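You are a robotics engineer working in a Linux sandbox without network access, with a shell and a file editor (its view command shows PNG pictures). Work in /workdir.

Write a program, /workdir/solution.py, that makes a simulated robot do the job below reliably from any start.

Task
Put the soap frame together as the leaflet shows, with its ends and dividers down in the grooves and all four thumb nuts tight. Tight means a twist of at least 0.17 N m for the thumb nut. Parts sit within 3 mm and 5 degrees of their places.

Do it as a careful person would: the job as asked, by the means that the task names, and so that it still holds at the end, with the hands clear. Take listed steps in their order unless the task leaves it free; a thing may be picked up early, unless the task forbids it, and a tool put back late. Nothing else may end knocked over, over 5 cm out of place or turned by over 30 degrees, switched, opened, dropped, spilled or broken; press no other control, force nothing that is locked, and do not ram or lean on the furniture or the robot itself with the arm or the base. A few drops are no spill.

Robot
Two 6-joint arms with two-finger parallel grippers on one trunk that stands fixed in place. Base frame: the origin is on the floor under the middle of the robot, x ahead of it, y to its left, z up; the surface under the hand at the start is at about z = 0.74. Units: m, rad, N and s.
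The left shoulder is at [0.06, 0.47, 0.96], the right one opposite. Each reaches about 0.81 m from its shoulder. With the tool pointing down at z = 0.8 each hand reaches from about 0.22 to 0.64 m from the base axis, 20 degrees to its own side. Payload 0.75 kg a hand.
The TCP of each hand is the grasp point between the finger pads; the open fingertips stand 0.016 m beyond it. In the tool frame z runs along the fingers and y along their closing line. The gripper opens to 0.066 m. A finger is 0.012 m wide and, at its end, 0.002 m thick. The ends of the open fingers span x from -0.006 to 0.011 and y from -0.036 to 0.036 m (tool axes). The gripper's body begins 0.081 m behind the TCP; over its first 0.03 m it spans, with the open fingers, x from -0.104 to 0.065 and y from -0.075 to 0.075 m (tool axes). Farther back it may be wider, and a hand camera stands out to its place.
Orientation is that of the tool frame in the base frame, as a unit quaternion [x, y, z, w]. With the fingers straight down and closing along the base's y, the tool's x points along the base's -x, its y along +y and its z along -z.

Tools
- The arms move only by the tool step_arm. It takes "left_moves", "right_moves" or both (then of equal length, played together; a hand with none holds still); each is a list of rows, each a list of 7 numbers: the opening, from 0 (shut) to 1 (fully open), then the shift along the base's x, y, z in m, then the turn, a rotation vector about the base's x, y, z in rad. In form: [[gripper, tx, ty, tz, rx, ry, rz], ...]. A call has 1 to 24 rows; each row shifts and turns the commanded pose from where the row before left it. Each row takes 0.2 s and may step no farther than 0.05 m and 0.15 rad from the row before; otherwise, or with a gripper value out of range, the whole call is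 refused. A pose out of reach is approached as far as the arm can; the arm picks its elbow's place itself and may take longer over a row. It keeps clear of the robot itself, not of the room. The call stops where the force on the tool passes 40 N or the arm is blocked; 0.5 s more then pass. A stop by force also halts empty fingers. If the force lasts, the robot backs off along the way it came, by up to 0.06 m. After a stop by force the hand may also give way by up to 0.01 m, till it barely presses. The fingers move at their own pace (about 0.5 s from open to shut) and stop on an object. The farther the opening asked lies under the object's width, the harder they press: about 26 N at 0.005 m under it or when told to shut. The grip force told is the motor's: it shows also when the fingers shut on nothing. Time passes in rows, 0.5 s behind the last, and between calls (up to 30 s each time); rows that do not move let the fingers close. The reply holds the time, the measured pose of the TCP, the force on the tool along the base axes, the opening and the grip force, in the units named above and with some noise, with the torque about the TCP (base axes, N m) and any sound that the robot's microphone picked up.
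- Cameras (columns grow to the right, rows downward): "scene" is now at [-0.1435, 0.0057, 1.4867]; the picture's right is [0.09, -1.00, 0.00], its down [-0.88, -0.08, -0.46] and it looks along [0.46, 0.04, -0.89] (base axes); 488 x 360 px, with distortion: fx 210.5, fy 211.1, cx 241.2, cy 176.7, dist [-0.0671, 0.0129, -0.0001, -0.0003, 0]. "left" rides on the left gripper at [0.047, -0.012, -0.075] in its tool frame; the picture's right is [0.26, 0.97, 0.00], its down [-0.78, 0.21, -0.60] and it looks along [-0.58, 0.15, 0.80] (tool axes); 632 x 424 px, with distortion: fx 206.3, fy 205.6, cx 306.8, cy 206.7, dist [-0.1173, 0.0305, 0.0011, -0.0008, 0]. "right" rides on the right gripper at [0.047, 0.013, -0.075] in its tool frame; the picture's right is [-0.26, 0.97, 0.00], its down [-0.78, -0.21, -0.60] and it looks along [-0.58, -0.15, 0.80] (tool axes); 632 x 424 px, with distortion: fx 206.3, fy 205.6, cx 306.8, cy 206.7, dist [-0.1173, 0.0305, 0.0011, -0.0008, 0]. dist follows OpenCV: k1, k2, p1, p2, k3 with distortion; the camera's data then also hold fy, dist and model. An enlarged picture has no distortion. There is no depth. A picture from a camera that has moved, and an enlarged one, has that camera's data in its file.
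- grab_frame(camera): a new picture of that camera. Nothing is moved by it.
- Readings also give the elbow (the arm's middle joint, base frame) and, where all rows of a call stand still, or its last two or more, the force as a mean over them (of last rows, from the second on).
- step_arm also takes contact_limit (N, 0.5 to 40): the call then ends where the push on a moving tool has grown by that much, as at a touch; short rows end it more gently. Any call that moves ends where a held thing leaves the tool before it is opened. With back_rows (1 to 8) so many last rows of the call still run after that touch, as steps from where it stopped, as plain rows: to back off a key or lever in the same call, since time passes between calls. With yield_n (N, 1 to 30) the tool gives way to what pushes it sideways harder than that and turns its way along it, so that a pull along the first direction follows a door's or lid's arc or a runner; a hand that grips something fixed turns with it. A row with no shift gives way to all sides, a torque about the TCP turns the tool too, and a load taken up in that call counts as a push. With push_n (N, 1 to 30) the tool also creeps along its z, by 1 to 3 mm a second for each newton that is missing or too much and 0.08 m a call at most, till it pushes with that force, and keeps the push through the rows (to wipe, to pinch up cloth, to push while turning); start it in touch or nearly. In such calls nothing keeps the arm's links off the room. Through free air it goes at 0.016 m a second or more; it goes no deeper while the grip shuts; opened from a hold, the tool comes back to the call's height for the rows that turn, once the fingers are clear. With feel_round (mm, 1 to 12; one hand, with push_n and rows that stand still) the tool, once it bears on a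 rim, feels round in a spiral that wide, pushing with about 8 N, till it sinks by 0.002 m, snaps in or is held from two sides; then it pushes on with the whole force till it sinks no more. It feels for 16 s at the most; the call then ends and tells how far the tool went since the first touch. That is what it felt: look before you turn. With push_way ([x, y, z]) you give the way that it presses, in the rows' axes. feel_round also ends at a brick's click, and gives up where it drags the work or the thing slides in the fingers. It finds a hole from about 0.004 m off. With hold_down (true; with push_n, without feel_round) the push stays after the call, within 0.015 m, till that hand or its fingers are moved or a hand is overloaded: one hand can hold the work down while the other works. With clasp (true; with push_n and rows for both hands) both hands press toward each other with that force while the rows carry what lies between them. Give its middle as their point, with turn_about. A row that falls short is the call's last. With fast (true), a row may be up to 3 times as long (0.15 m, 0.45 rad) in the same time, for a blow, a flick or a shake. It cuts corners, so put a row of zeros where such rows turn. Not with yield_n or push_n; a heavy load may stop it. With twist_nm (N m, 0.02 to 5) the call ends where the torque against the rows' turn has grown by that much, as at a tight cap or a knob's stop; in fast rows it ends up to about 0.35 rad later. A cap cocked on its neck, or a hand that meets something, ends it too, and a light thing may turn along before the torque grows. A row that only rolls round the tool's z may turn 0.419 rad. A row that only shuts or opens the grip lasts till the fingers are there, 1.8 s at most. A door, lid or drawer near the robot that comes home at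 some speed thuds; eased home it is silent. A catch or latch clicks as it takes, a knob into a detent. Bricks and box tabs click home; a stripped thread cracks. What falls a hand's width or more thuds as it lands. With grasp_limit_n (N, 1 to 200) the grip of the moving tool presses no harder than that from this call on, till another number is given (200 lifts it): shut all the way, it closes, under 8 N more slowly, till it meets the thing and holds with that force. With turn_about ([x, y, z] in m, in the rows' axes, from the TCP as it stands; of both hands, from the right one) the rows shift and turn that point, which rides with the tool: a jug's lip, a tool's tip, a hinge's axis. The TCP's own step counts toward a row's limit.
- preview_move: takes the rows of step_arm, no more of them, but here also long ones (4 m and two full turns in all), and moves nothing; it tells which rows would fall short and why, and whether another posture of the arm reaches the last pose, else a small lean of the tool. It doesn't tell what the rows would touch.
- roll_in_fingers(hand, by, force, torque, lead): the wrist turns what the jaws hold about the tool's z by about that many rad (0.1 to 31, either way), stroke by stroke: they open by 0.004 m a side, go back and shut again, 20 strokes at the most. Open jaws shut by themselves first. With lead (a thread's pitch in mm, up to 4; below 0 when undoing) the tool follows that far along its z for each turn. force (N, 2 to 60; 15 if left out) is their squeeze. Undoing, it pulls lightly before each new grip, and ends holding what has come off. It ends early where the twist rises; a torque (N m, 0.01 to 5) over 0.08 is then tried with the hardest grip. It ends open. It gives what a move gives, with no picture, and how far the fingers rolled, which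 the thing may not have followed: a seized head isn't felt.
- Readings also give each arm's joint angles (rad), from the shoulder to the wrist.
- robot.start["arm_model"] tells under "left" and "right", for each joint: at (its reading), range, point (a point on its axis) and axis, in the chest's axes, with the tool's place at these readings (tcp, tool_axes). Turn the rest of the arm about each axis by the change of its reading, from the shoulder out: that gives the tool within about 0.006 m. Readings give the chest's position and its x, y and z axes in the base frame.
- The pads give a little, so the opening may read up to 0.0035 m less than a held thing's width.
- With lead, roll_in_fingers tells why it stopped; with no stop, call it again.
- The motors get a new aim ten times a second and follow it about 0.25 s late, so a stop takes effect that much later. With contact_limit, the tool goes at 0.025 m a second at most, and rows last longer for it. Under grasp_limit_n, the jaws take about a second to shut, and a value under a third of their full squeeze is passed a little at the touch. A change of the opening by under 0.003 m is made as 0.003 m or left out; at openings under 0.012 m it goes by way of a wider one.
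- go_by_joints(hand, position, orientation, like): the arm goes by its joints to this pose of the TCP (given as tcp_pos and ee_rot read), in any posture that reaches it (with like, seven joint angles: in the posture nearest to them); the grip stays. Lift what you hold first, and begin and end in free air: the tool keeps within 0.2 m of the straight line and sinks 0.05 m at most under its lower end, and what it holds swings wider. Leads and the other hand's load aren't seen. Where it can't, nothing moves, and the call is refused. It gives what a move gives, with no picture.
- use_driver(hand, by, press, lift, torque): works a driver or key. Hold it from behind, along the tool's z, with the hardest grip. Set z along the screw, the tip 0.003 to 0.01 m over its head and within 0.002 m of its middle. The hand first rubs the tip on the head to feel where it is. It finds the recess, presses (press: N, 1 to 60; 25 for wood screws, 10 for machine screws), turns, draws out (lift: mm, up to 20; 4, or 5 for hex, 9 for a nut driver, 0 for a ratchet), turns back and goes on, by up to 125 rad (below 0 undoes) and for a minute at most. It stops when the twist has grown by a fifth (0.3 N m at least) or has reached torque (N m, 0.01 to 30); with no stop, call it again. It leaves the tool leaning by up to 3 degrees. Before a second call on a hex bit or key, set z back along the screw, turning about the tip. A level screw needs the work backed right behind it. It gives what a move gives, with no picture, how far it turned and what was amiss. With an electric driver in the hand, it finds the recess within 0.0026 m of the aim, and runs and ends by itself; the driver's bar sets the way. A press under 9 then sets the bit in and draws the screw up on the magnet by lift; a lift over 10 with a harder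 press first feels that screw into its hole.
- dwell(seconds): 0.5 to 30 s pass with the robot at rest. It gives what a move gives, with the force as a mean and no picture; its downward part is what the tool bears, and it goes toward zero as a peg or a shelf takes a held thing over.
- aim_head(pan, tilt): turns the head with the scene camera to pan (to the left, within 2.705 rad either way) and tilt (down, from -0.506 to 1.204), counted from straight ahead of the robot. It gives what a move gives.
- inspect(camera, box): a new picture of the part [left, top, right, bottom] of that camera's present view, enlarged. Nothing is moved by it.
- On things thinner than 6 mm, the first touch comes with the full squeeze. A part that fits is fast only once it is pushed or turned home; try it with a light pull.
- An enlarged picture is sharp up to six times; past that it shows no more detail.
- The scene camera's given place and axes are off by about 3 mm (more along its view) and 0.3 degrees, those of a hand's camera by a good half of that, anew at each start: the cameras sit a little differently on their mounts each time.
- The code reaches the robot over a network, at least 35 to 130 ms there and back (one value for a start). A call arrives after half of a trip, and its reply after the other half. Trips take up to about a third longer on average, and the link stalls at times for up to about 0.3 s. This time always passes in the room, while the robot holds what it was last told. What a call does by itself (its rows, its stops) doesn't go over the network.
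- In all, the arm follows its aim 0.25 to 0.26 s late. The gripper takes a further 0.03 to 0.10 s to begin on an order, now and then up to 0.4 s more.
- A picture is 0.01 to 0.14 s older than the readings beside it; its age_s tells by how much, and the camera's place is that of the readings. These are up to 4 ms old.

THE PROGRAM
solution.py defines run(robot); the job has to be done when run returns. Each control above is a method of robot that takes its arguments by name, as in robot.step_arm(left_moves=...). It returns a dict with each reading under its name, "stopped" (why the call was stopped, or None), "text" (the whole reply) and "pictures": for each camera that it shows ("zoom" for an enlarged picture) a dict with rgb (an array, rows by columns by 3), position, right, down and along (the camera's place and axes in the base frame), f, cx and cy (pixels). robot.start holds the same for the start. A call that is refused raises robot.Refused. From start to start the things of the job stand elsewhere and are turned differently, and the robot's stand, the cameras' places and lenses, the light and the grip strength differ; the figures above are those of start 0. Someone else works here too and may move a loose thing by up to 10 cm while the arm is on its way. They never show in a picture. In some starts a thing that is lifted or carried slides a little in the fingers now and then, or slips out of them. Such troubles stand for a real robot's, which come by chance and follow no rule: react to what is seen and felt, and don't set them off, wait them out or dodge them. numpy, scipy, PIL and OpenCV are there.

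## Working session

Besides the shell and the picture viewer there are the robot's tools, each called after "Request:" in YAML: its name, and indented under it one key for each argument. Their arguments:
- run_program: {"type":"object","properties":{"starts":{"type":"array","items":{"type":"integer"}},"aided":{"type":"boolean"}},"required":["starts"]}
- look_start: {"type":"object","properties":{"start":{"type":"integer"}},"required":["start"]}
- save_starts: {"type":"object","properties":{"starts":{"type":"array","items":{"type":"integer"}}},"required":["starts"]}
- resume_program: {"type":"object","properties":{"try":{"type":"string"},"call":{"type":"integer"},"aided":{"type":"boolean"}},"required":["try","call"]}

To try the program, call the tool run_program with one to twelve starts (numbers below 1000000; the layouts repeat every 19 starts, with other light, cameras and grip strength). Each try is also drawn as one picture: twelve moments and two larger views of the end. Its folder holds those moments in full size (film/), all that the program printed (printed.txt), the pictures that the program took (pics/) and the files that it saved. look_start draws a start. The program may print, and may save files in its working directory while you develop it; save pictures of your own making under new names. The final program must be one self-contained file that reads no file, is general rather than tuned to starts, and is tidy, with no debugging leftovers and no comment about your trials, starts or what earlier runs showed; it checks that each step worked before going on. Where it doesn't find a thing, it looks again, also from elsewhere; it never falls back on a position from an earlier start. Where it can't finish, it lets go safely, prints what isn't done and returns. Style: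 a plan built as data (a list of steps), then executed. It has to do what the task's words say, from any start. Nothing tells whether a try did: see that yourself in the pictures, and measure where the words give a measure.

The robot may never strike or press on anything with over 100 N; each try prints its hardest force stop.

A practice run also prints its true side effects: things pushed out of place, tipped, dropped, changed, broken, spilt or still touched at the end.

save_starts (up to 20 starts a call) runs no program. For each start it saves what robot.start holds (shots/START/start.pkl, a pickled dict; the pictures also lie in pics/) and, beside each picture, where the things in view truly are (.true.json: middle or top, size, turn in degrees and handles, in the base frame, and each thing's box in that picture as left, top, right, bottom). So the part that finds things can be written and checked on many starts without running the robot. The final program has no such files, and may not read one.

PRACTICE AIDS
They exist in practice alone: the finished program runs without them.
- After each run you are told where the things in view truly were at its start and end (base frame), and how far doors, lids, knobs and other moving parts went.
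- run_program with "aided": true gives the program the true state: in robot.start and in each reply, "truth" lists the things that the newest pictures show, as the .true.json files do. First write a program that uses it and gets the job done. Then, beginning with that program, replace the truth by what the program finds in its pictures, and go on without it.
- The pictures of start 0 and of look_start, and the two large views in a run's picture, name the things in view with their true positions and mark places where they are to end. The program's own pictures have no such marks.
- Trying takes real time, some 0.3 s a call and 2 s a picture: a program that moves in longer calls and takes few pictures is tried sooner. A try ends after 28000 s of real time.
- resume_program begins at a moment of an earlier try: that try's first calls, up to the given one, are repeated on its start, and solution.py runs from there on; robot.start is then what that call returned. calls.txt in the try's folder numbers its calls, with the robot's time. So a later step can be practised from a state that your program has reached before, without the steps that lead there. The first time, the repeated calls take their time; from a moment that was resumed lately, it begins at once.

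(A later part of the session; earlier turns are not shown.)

View /workdir/pics/m.png

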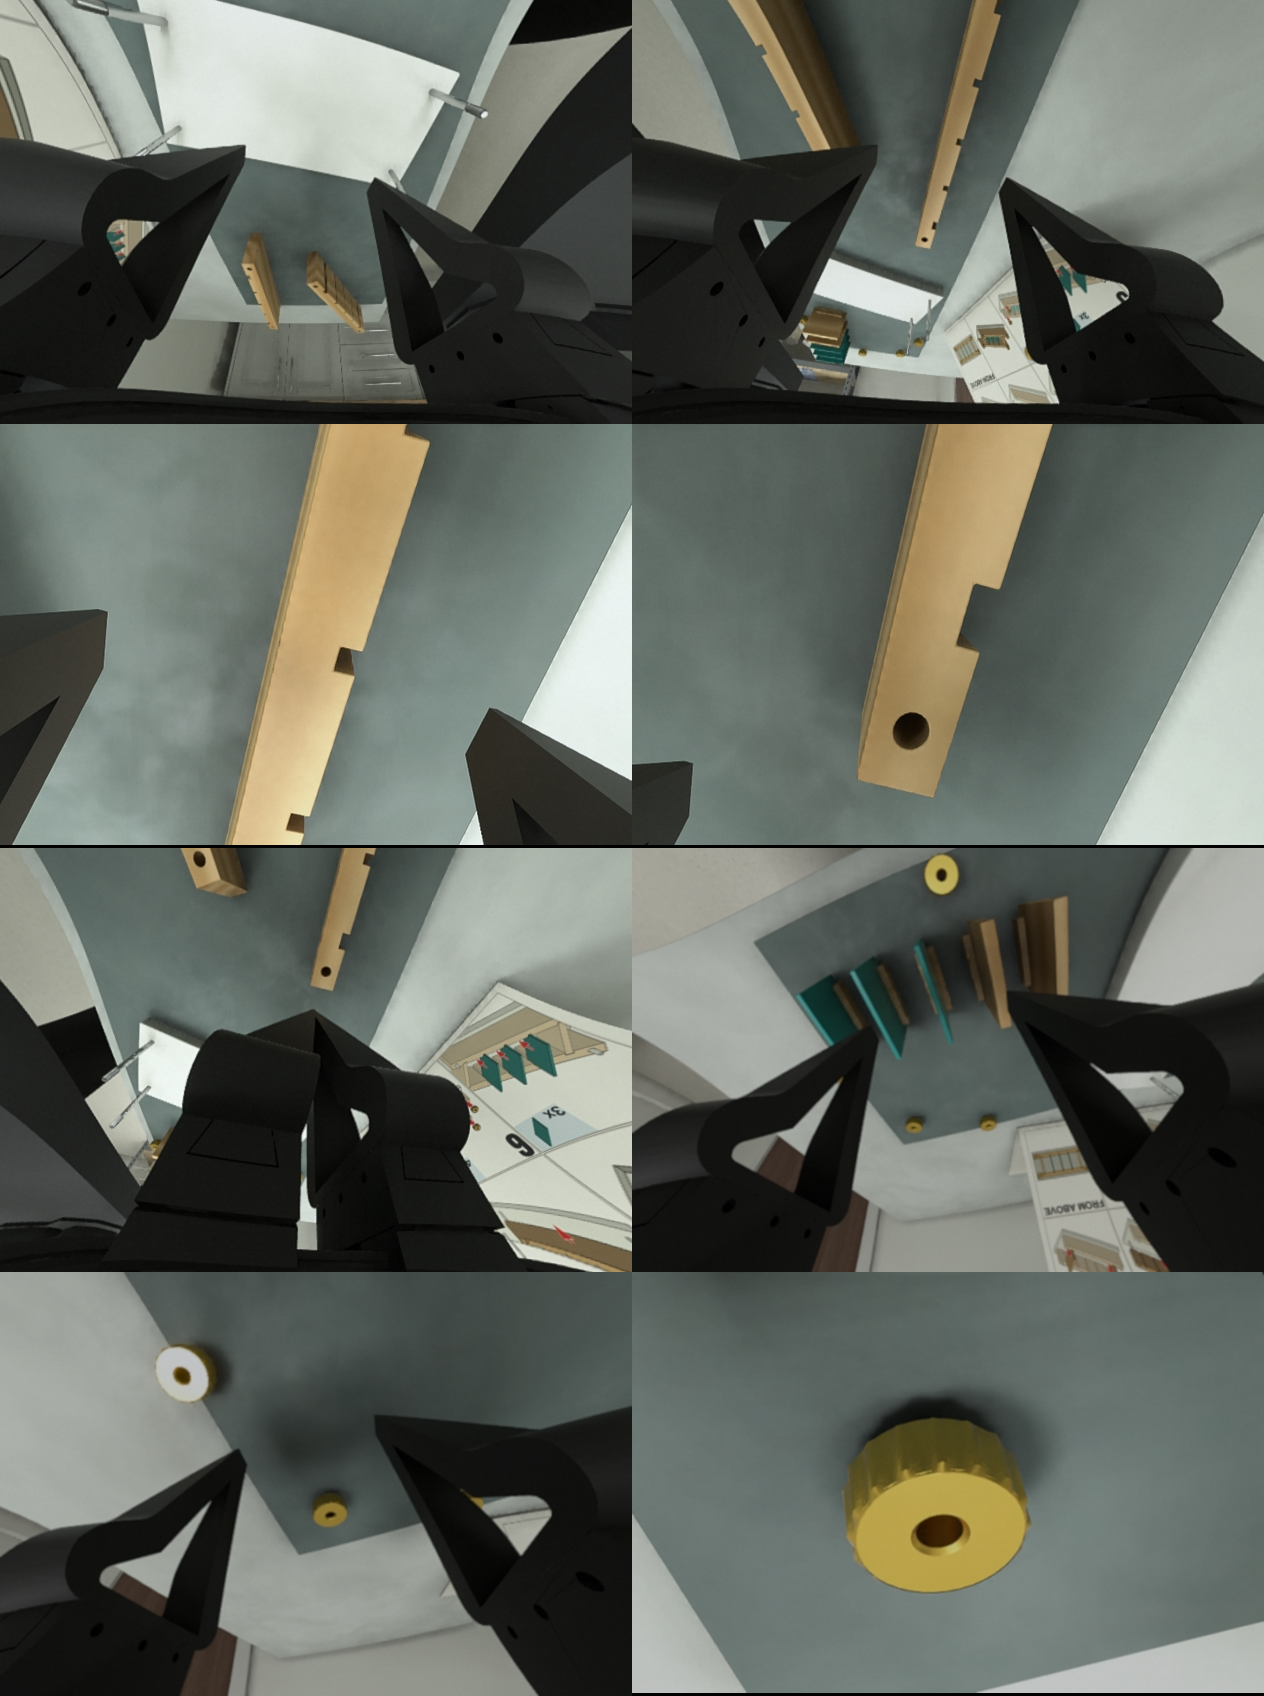

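```bash
mkdir -p /workdir/dev; cd /workdir/dev; cat > kin0.py <<'E'
import numpy as np
from scipy.spatial.transform import Rotation as Rot
def rv(w): return Rot.from_rotvec(w).as_matrix()
def pose(R,p):
    T=np.eye(4);T[:3,:3]=R;T[:3,3]=p;return T
J=[0,1,3,4,5,6]
class Chain:
    def __init__(s,start,h):
        m=start['arm_model'][h]
        C=np.array(start['chest axes']).T; c=np.array(start['chest position'])
        s.at=np.array(m['at'])[J]; s.pt=np.array(m['point'])[J]@C.T+c; s.ax=np.array(m['axis'])[J]@C.T
        s.ax/=np.linalg.norm(s.ax,axis=1)[:,None]
        s.T0=pose(Rot.from_matrix(C@np.array(m['tool_axes']).T).as_matrix(),C@m['tcp']+c)
        s.rng=np.array(m['range'])[J]
    def fk(s,q,jac=False):
        T=np.eye(4);A=[];P=[]
        for a,p,d in zip(s.ax,s.pt,q-s.at):
            A.append(T[:3,:3]@a);P.append(T[:3,:3]@p+T[:3,3])
            R=rv(a*d);T=T@pose(R,p-R@p)
        T=T@s.T0
        if jac:
            A=np.array(A);P=np.array(P)
            return T,np.vstack([np.cross(A,T[:3,3]-P).T,A.T])
        return T
    def ik(s,G,q):
        q=np.array(q,float)
        for i in range(30):
            T,Jm=s.fk(q,True)
            e=np.r_[G[:3,3]-T[:3,3],Rot.from_matrix(G[:3,:3]@T[:3,:3].T).as_rotvec()]
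            q+=np.linalg.solve(Jm.T@Jm+1e-6*np.eye(6),Jm.T@e)
        return q
E
python3 - <<'E'
import pickle,numpy as np
from kin0 import *
np.set_printoptions(precision=1,suppress=True,linewidth=200)
L=pickle.load(open('/workdir/runs/004_start0/log.pkl','rb'))
ch=Chain(L[0][4],'left')
qp=None
for n,name,tag,k,r,c,t in L[1:]:
    if name=='step_arm' and 'left_moves' in k:
        q=np.array(r['left_joint angles'])[J]
        T=pose(Rot.from_quat(r['left_ee_rot']).as_matrix(),r['left_tcp_pos'])
        F=ch.fk(q)
        qc=ch.ik(pose(Rot.from_quat(c['left'][1]).as_matrix(),c['left'][0]),q)
        _,Jm=ch.fk(q,True)
        tau=Jm.T@np.r_[r['left_contact_force'],r['left_wrist_torque']]
        if n%2==0 or n>115: print(n,tag,(T[:3,3]-F[:3,3])*1000,'cmd-q',(qc-q)*1000,'dq',(q-qp)*1000 if qp is not None else '','tau',np.round(tau*10))
        qp=q
E
```

```text
2 go [-0.1  0.   0.3] cmd-q [ -6.9   5.1  -9.6  14.8 -11.2  -5.8] dq  tau [-0.  8. 36.  1. 27.  0.]
4 zero [ 0.1 -0.2  0.4] cmd-q [ -6.9   5.1  -9.6  14.8 -11.2  -5.8] dq [0. 0. 0. 0. 0. 0.] tau [-5.  5. 36. -1. 28. -0.]
6 zero [ 0.1 -0.2  0.4] cmd-q [ -6.9   5.1  -9.6  14.8 -11.2  -5.8] dq [0. 0. 0. 0. 0. 0.] tau [-3.  3. 36. -0. 29.  0.]
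8 step01 [ 0.2  0.5 -0.1] cmd-q [-10.4   6.3 -11.1  14.8  -3.9 -11.3] dq [-2.  5. -9.  0.  0.  0.] tau [-0. 13. 38.  1. 23.  0.]
10 step01 [-0.4 -0.1  0.1] cmd-q [ -9.2   6.4 -11.   14.8  -2.2 -12.1] dq [-4.  5. -9.  0.  2. -2.] tau [-0. 18. 44.  1. 25.  0.]
12 step01 [-0.1 -0.1 -0.1] cmd-q [ -9.6   3.9 -10.   14.8  -1.6 -10.5] dq [ -4.   6. -11.   0.   3.  -4.] tau [ 2. 11. 38.  1. 23.  1.]
14 step0-1 [-0.1 -0.1 -0.1] cmd-q [-6.9 -1.4 -0.9 14.8 -5.4 -7.8] dq [0. 0. 0. 0. 0. 0.] tau [  0. -10. -10.   1.  -3.   0.]
18 step0-1 [0.3 0.  0.3] cmd-q [ -3.7 -17.8  -0.3  14.8  -9.6  -6.6] dq [ 3.  1. 12.  0. -4.  3.] tau [  2.  -6. -39.   1. -26.   0.]
22 step0-1 [0.1 0.2 0.4] cmd-q [ -4.4 -24.9   2.6  14.8  -8.4  -7.3] dq [ 3. -1.  5.  0. -3.  4.] tau [ -0.   0. -41.   0. -30.   0.]
24 step0-1 [ 0.1 -0.1  0.6] cmd-q [ -3.6 -23.9   2.   14.8  -9.9  -6.4] dq [ 2. -6.  9.  0. -2.  2.] tau [  3.  -1. -43.   1. -31.  -0.]
26 step0-1 [ 0.1 -0.1  0.2] cmd-q [ -4.9 -25.7   4.7  14.8  -9.7  -7.8] dq [ 4. -5.  9.  0. -4.  4.] tau [ -4.   2. -41.  -1. -31.  -0.]
28 step01 [-0.   0.   0.2] cmd-q [ -7.7 -20.8  -3.6  14.8  -6.3 -10.6] dq [0. 0. 0. 0. 0. 0.] tau [ -2.   9. -16.  -0. -16.   0.]
32 step01 [-0.2 -0.1  0.2] cmd-q [ -9.2  -5.9 -11.   14.8  -2.8 -12. ] dq [-3.  0. -9.  0.  5. -1.] tau [ 2. 14. 21.  2.  8.  0.]
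36 step11 [ 0.3 -0.1  0.3] cmd-q [ -8.9 -10.2   3.4  14.8  -9.8  -9.8] dq [-4.  0.  3.  0.  0. -5.] tau [  3.  -3. -19.   2. -13.   0.]
38 step11 [0.3 0.2 0.2] cmd-q [ -9.9 -14.8   4.2  14.8 -11.1 -10.8] dq [-2.  0.  7.  0. -2. -2.] tau [ -5.  -3. -32.  -1. -22.   0.]
40 step11 [0.1 0.  0.4] cmd-q [-10.  -24.    3.7  14.8 -10.5 -11.9] dq [-3.  0.  5.  0. -2. -4.] tau [  0.   1. -41.   1. -31.   0.]
42 step1-1 [0.7 0.1 0.7] cmd-q [ -7.  -19.4  -6.   14.8  -7.3  -7.9] dq [ 0.  0.  2.  0.  0. -1.] tau [  0.  14. -11.   1. -15.   0.]
46 step1-1 [0.1 0.5 0.6] cmd-q [-5.9 -5.6 -8.6 14.8 -2.6 -6.8] dq [  5.   0. -10.   0.   3.   3.] tau [-3. 12. 26. -1. 13. -0.]
50 step1-1 [ 0.2  0.5 -0.4] cmd-q [ -4.    7.6 -11.9  14.8  -3.4  -4.9] dq [ 2.  1. -7.  0.  2.  2.] tau [-3. 12. 38. -1. 22. -0.]
52 step1-1 [-0.3  0.3 -0.3] cmd-q [-3.1  5.4 -7.1 14.8 -5.  -6. ] dq [  2.   7. -13.   0.   5.   4.] tau [-3.  8. 38. -0. 25.  0.]
54 step1-1 [ 0.1 -0.2  0.4] cmd-q [ -4.2   8.1 -15.9  14.7  -0.9  -7.1] dq [ 4.  3. -3.  0.  1.  4.] tau [-0. 11. 41.  1. 25.  0.]
56 step11 [ 0.1 -0.2  0.4] cmd-q [ -7.2   3.2  -7.4  14.8  -4.5 -10. ] dq [0. 0. 0. 0. 0. 0.] tau [-2. -1. 10.  0.  8.  0.]
60 step11 [0.4 0.5 0.1] cmd-q [-11.  -11.2   3.3  14.8  -9.9 -11.8] dq [-1.  0.  9.  0. -4. -3.] tau [ -0.  -7. -29.   0. -17.   0.]
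64 step21 [ 0.2  0.4 -0.2] cmd-q [ -9.9 -20.   -2.4  14.8  -2.3 -10.8] dq [0. 0. 0. 0. 3. 0.] tau [  1.   7. -19.   1. -21.   0.]
66 step21 [-0.2  0.2 -0.1] cmd-q [ -7.9 -22.1  -5.9  14.8  -1.7  -8.8] dq [-2.  0.  0.  0.  5. -2.] tau [ -2.  20.  -2.   0. -13.   0.]
68 step21 [ 0.  -0.   0.6] cmd-q [ -7.9 -25.  -13.1  14.8   0.4  -8.8] dq [0. 0. 0. 0. 5. 0.] tau [  2.  28.   5.   2. -11.   0.]
70 step2-1 [ 0.  -0.   0.6] cmd-q [ -7.9 -23.   -9.5  14.8  -5.2  -8.8] dq [0. 0. 0. 0. 0. 0.] tau [  0.  16. -10.   1. -16.   0.]
74 step2-1 [-0.2 -0.1  0.7] cmd-q [ -7.9 -17.    1.   14.8  -9.7  -8.8] dq [ 0.  0.  0.  0. -7.  0.] tau [  4.   1. -28.   2. -20.   0.]
78 step2-1 [-0.2 -0.1  0.7] cmd-q [ -7.9 -10.6   3.   14.8 -10.1  -8.8] dq [ 0.  0.  3.  0. -5.  0.] tau [ -3.  -9. -29.  -1. -16.   0.]
80 step2-1 [ 0.1 -0.4  0.8] cmd-q [ -7.9  -8.4   2.3  14.8 -10.5  -8.8] dq [ 0.  0.  4.  0. -5.  0.] tau [  1. -13. -30.   1. -15.   0.]
82 step2-1 [ 0.  -0.2  0.6] cmd-q [-7.9 -4.  -1.4 14.8 -9.3 -8.8] dq [ 0.  0.  0.  0. -3.  0.] tau [  1. -13. -20.   1.  -8.  -0.]
84 step21 [-0.2 -0.1  0.7] cmd-q [-7.9 -6.2 -4.5 14.8 -1.9 -8.8] dq [ 0.  0.  0.  0. -2.  0.] tau [ 1.  2.  0.  1. -2.  1.]
88 step21 [-0.1 -0.1  0.7] cmd-q [ -7.9 -12.8 -11.2  14.8   0.3  -8.8] dq [0. 0. 0. 0. 0. 0.] tau [-5. 13.  7. -1. -3.  0.]
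92 yaw1 [ 0.2 -0.3  0.9] cmd-q [ -7.9 -14.9  -9.6  14.8  -4.2  -9.8] dq [0. 0. 0. 0. 0. 5.] tau [-1. 20.  5.  1. -7.  0.]
94 yaw1 [ 0.3 -0.3  0.9] cmd-q [ -7.9 -14.9  -9.6  14.8  -4.2 -11.8] dq [0. 0. 0. 0. 0. 7.] tau [-2. 17.  1.  0. -9.  0.]
96 yaw1 [ 0.3 -0.3  0.9] cmd-q [ -7.9 -14.9  -9.6  14.7  -4.2  -6.8] dq [0. 0. 0. 0. 0. 0.] tau [ 2. 10. -6.  2. -9.  0.]
98 yaw-1 [ 0.3 -0.3  0.9] cmd-q [ -7.9 -14.9  -9.6  14.7  -4.2 -11.8] dq [0. 0. 0. 0. 0. 0.] tau [ 4. 23. 18.  3.  3.  0.]
102 yaw-1 [ 0.  -0.5  0.9] cmd-q [ -7.9 -14.9  -9.6  16.8  -4.2 -19.8] dq [0. 0. 0. 0. 0. 0.] tau [ -3.   8. -12.   0. -11.   1.]
106 yaw-1 [-0.1 -0.2  0.7] cmd-q [ -7.9 -14.9  -9.6  16.8  -1.2 -20.8] dq [ 0.  0.  0.  0. -2. -2.] tau [ -3.   5. -19.  -0. -15.   0.]
108 yaw-1 [ 0.2 -0.5  0.7] cmd-q [ -7.9 -14.9  -9.6  16.8  -3.2 -22.8] dq [ 0.  0.  0.  0.  2. -3.] tau [  3.  11. -19.   2. -18.   0.]
110 yaw-1 [-0.2 -0.3  0.7] cmd-q [ -7.9 -14.9  -9.6  17.8   0.8 -21.8] dq [ 0.  0.  0. -1. -4. -5.] tau [ -1.   7. -20.   1. -18.   1.]
112 yaw1 [-0.2 -0.3  0.7] cmd-q [ -7.9 -14.9  -9.6  17.8   0.8 -16.8] dq [0. 0. 0. 0. 0. 0.] tau [ -0.  10. -14.   1. -15.   0.]
116 yaw1 [ 0.1 -0.4  0.7] cmd-q [ -7.9 -14.9  -9.6  14.8  -3.2  -8.8] dq [0. 0. 0. 0. 0. 5.] tau [ 0. 13. -4.  1. -9.  0.]
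117 yaw1 [ 0.1 -0.3  0.7] cmd-q [ -7.9 -14.9  -9.6  14.8  -3.2 -10.8] dq [0. 0. 0. 0. 0. 7.] tau [-4. 11. -4. -1. -8.  0.]
119 yawbig [ 0.  -0.3  0.7] cmd-q [ -4.9 -14.7 -11.    7.8   6.6 -13.2] dq [  -3.    0.    1.    7.   -9. -783.] tau [  2.   1. -37.   2. -28.   0.]
121 yawbig [-0.1  0.2  0.4] cmd-q [  0.2 -12.5 -17.3  -8.6  12.2  -2.4] dq [  -5.   -2.    6.   16.   -5. -796.] tau [ -2.   2. -42.   0. -32.   0.]
123 yawbig [0.2 0.3 0.4] cmd-q [  5.3 -12.5  -4.2 -19.2  -6.8   8.5] dq [  -5.    0.  -13.   10.   19. -796.] tau [ -1.   2. -17.   1. -12.   0.]
125 yawbig [ 0.5  0.  -0. ] cmd-q [  5.4 -10.7  11.1 -19.7 -31.3   9.4] dq [   0.   -2.  -15.    0.   24. -786.] tau [ 4. 14. 34.  0. 19. -0.]
127 yawbig [ 0.3 -0.2  0.5] cmd-q [  4.4 -14.9  23.5  -7.8 -50.1  -0. ] dq [   1.    4.  -12.  -12.   18. -776.] tau [-3. 14. 42. -0. 25.  0.]
129  [ 0.2 -0.1  0.5] cmd-q [  7.2  -0.7  -2.8 -10.9 -25.8  12.1] dq [-719. -149.  251.    3. -114.  319.] tau [ 1.  9. 32. -1. 18. -1.]
131  [-0.5 -0.  -0.3] cmd-q [  7.2   2.2  13.8 -13.  -37.3  12.3] dq [   0.   70.   47.    2. -125.    0.] tau [ -2. -20. -13.  -2.   1.  -1.]
134  [0.7 0.4 0.3] cmd-q [  3.7   3.1   2.6 -17.9 -30.8  15.6] dq [ 292.   70. -113.    5.   47.  285.] tau [ 1.  7. 36. -1. 21.  0.]
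137  [-0.   0.4  0.2] cmd-q [  5.7 -34.1  14.  -19.8 -37.   17.5] dq [ -2. -30. -77.   2. 139.  -2.] tau [ 1. 31. 13.  0. -7.  0.]
```

```bash
cd /workdir/dev; python3 - <<'E'
import pickle,numpy as np,cv2
from PIL import Image
from scipy.spatial.transform import Rotation as Rot
np.set_printoptions(precision=4,suppress=True,linewidth=200)
ims=[]
for s in range(20):
    d=pickle.load(open(f'/workdir/shots/{s}/start.pkl','rb'))
    o=[]
    for h in ('left','right'):
        p=d['pictures'][h];R=Rot.from_quat(d[h+'_ee_rot']).as_matrix()
        o+=[R.T@(p['position']-d[h+'_tcp_pos']),R.T@p['along'],p['f'],p['cx'],p['cy']]
    p=d['pictures']['scene']
    if s<8: print(s,*o,p['f'],p['cx'],p['position'],d['pictures']['left']['dist'],d['arm_model']['left']['point'][0])
    if s in (1,5,7,10,13,14): ims.append(cv2.resize(d['pictures']['left']['rgb'][60:260,150:480],None,fx=2,fy=2,interpolation=cv2.INTER_CUBIC))
Image.fromarray(np.vstack([np.hstack(ims[i*2:i*2+2]) for i in range(3)])).save('/workdir/pics/m.png')
E
```

```text
0 [ 0.0467 -0.0126 -0.0745] [-0.5767  0.1532  0.8025] 206.3 306.8 206.7 [ 0.0467  0.011  -0.0777] [-0.5773 -0.1525  0.8022] 206.3 306.8 206.7 210.5 241.2 [-0.1435  0.0057  1.4867] [-0.1173  0.0305  0.0011 -0.0008  0.    ] [0.06, 0.47, -0.0481]
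1 [ 0.0467 -0.0123 -0.0745] [-0.5771  0.1534  0.8021] 206.3 306.8 206.7 [ 0.0469  0.011  -0.0774] [-0.5761 -0.1532  0.8028] 206.3 306.8 206.7 274.1 241.2 [-0.131   0.0159  1.503 ] [-0.1173  0.0305  0.0011 -0.0008  0.    ] [0.06, 0.47, -0.048]
2 [ 0.0468 -0.0125 -0.0749] [-0.5758  0.1528  0.8032] 206.3 306.8 206.7 [ 0.0469  0.011  -0.0774] [-0.5754 -0.1537  0.8033] 206.3 306.8 206.7 235.4 241.2 [-0.1371 -0.0001  1.4931] [-0.1173  0.0305  0.0011 -0.0008  0.    ] [0.06, 0.47, -0.0481]
3 [ 0.0467 -0.0124 -0.0746] [-0.576   0.1549  0.8026] 206.3 306.8 206.7 [ 0.0468  0.0112 -0.0774] [-0.5775 -0.1516  0.8022] 206.3 306.8 206.7 273.3 241.2 [-0.1405  0.0281  1.4958] [-0.1173  0.0305  0.0011 -0.0008  0.    ] [0.06, 0.47, -0.048]
4 [ 0.0463 -0.0127 -0.0747] [-0.5748  0.1535  0.8038] 206.3 306.8 206.7 [ 0.0464  0.0107 -0.0779] [-0.5743 -0.1518  0.8044] 206.3 306.8 206.7 251.4 241.2 [-0.1387  0.03    1.4988] [-0.1173  0.0305  0.0011 -0.0008  0.    ] [0.06, 0.47, -0.048]
5 [ 0.0466 -0.0125 -0.0747] [-0.5766  0.1535  0.8025] 206.3 306.8 206.7 [ 0.0467  0.0108 -0.0774] [-0.5782 -0.1521  0.8017] 206.3 306.8 206.7 238.9 241.2 [-0.1408  0.0114  1.4901] [-0.1173  0.0305  0.0011 -0.0008  0.    ] [0.06, 0.47, -0.048]
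6 [ 0.0467 -0.0125 -0.0745] [-0.5765  0.1541  0.8024] 206.3 306.8 206.7 [ 0.0467  0.0111 -0.0774] [-0.5759 -0.1524  0.8032] 206.3 306.8 206.7 256.4 241.2 [-0.1352  0.0112  1.4962] [-0.1173  0.0305  0.0011 -0.0008  0.    ] [0.06, 0.47, -0.0481]
7 [ 0.0466 -0.0125 -0.0748] [-0.5761  0.1514  0.8033] 206.3 306.8 206.7 [ 0.0466  0.0109 -0.0775] [-0.5746 -0.1537  0.8039] 206.3 306.8 206.7 250.8 241.2 [-0.1296  0.0174  1.5059] [-0.1173  0.0305  0.0011 -0.0008  0.    ] [0.06, 0.47, -0.0481]
```

View /workdir/pics/m.png

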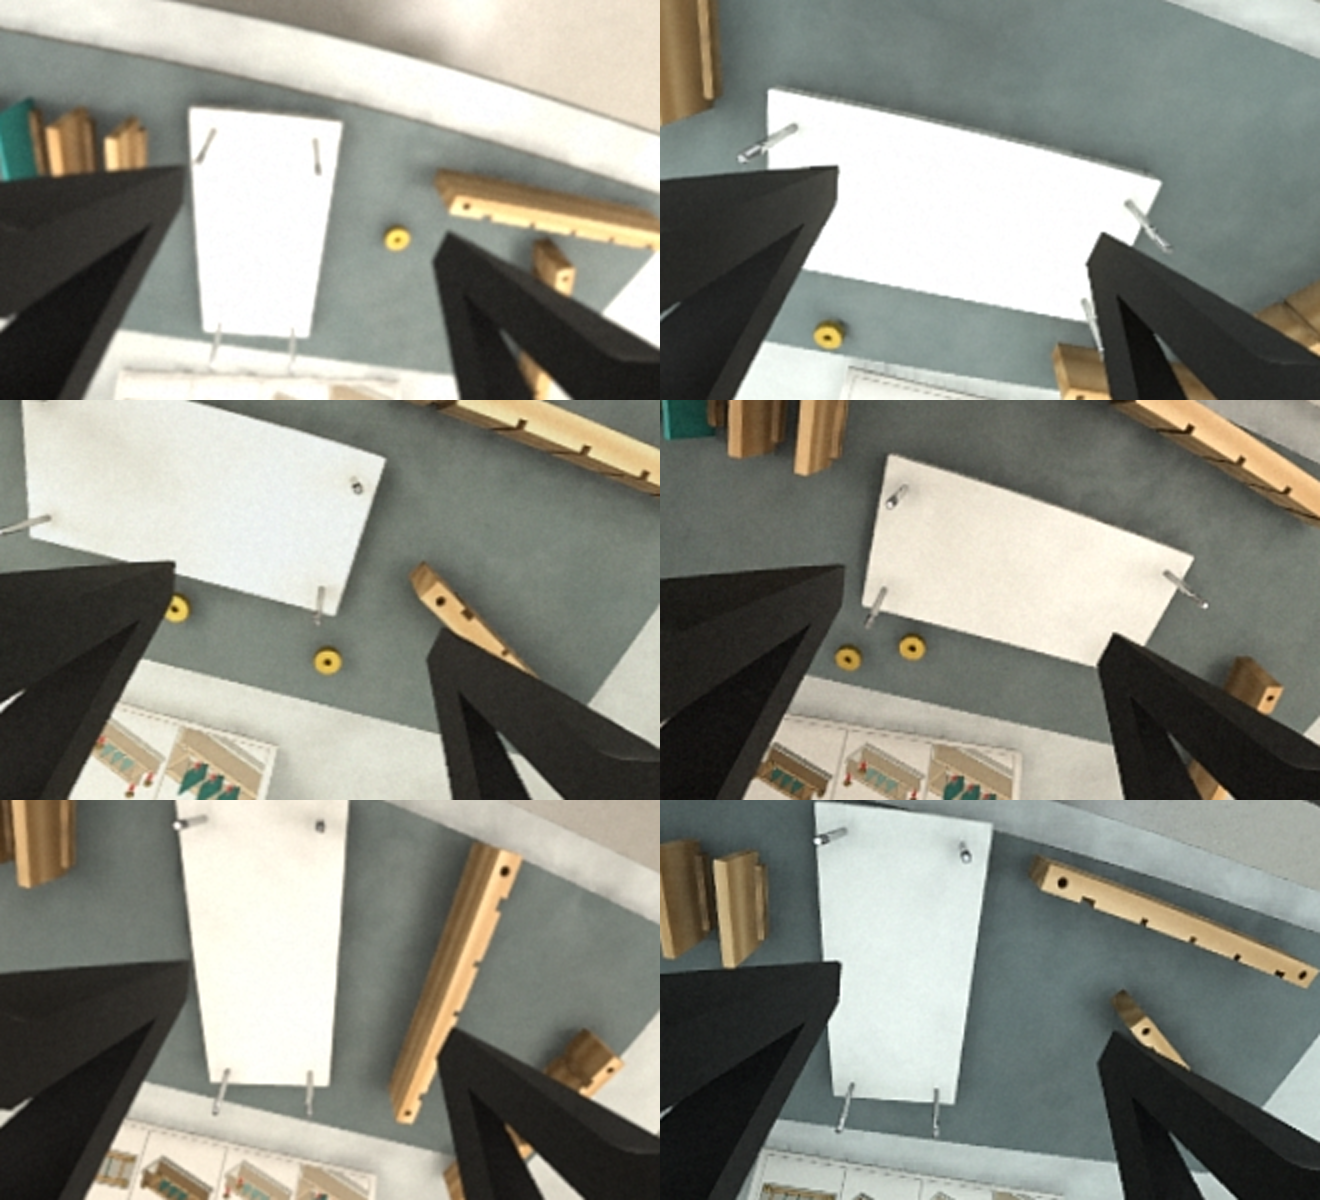

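```bash
cd /workdir/dev; cat > rect0.py <<'E'
import json,numpy as np,cv2
from PIL import Image
def load(f):
    c=json.load(open(f+'.json'));c['rgb']=np.array(Image.open(f+'.png').convert('RGB'));return c
def rect(c,o,yaw,z,xr,yr,res):
    xs=np.arange(xr[0],xr[1],res);ys=np.arange(yr[1],yr[0],-res)
    X,Y=np.meshgrid(xs,ys);a=np.radians(yaw)
    P=np.stack([o[0]+X*np.cos(a)-Y*np.sin(a),o[1]+X*np.sin(a)+Y*np.cos(a),X*0+z],-1)-c['position']
    w=P@c['along'];u=c['cx']+c['f']*(P@c['right'])/w;v=c['cy']+c['f']*(P@c['down'])/w
    im=cv2.remap(c['rgb'],u.astype('f4'),v.astype('f4'),cv2.INTER_CUBIC)
    for x in np.arange(np.ceil(xr[0]*100),xr[1]*100):
        i=int(round((x/100-xr[0])/res));cv2.line(im,(i,0),(i,12),(255,0,0),1);cv2.putText(im,str(int(x)),(i-5,24),0,0.35,(255,0,0))
    for y in np.arange(np.ceil(yr[0]*100),yr[1]*100):
        i=int(round((yr[1]-y/100)/res));cv2.line(im,(0,i),(12,i),(255,0,0),1);cv2.putText(im,str(int(y)),(14,i+3),0,0.35,(255,0,0))
    return im
d='/workdir/runs/003_start0/pics/'
b=load(d+'009_zoom');s=load(d+'010_zoom');r=load(d+'011_zoom')
ims=[rect(s,(0.512,0.455),-90,0.809,(-.15,.15),(-.025,.025),.0002),rect(b,(0.429,0.133),165,0.764,(-.15,.15),(-.075,.075),.0002),rect(r,(0.343,-0.103),-90,0.763,(-.15,.15),(-.045,.045),.0002)]
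Image.fromarray(np.vstack(ims)).save('/workdir/pics/m.png')
E
python3 rect0.py
```

```text
(no output)
```

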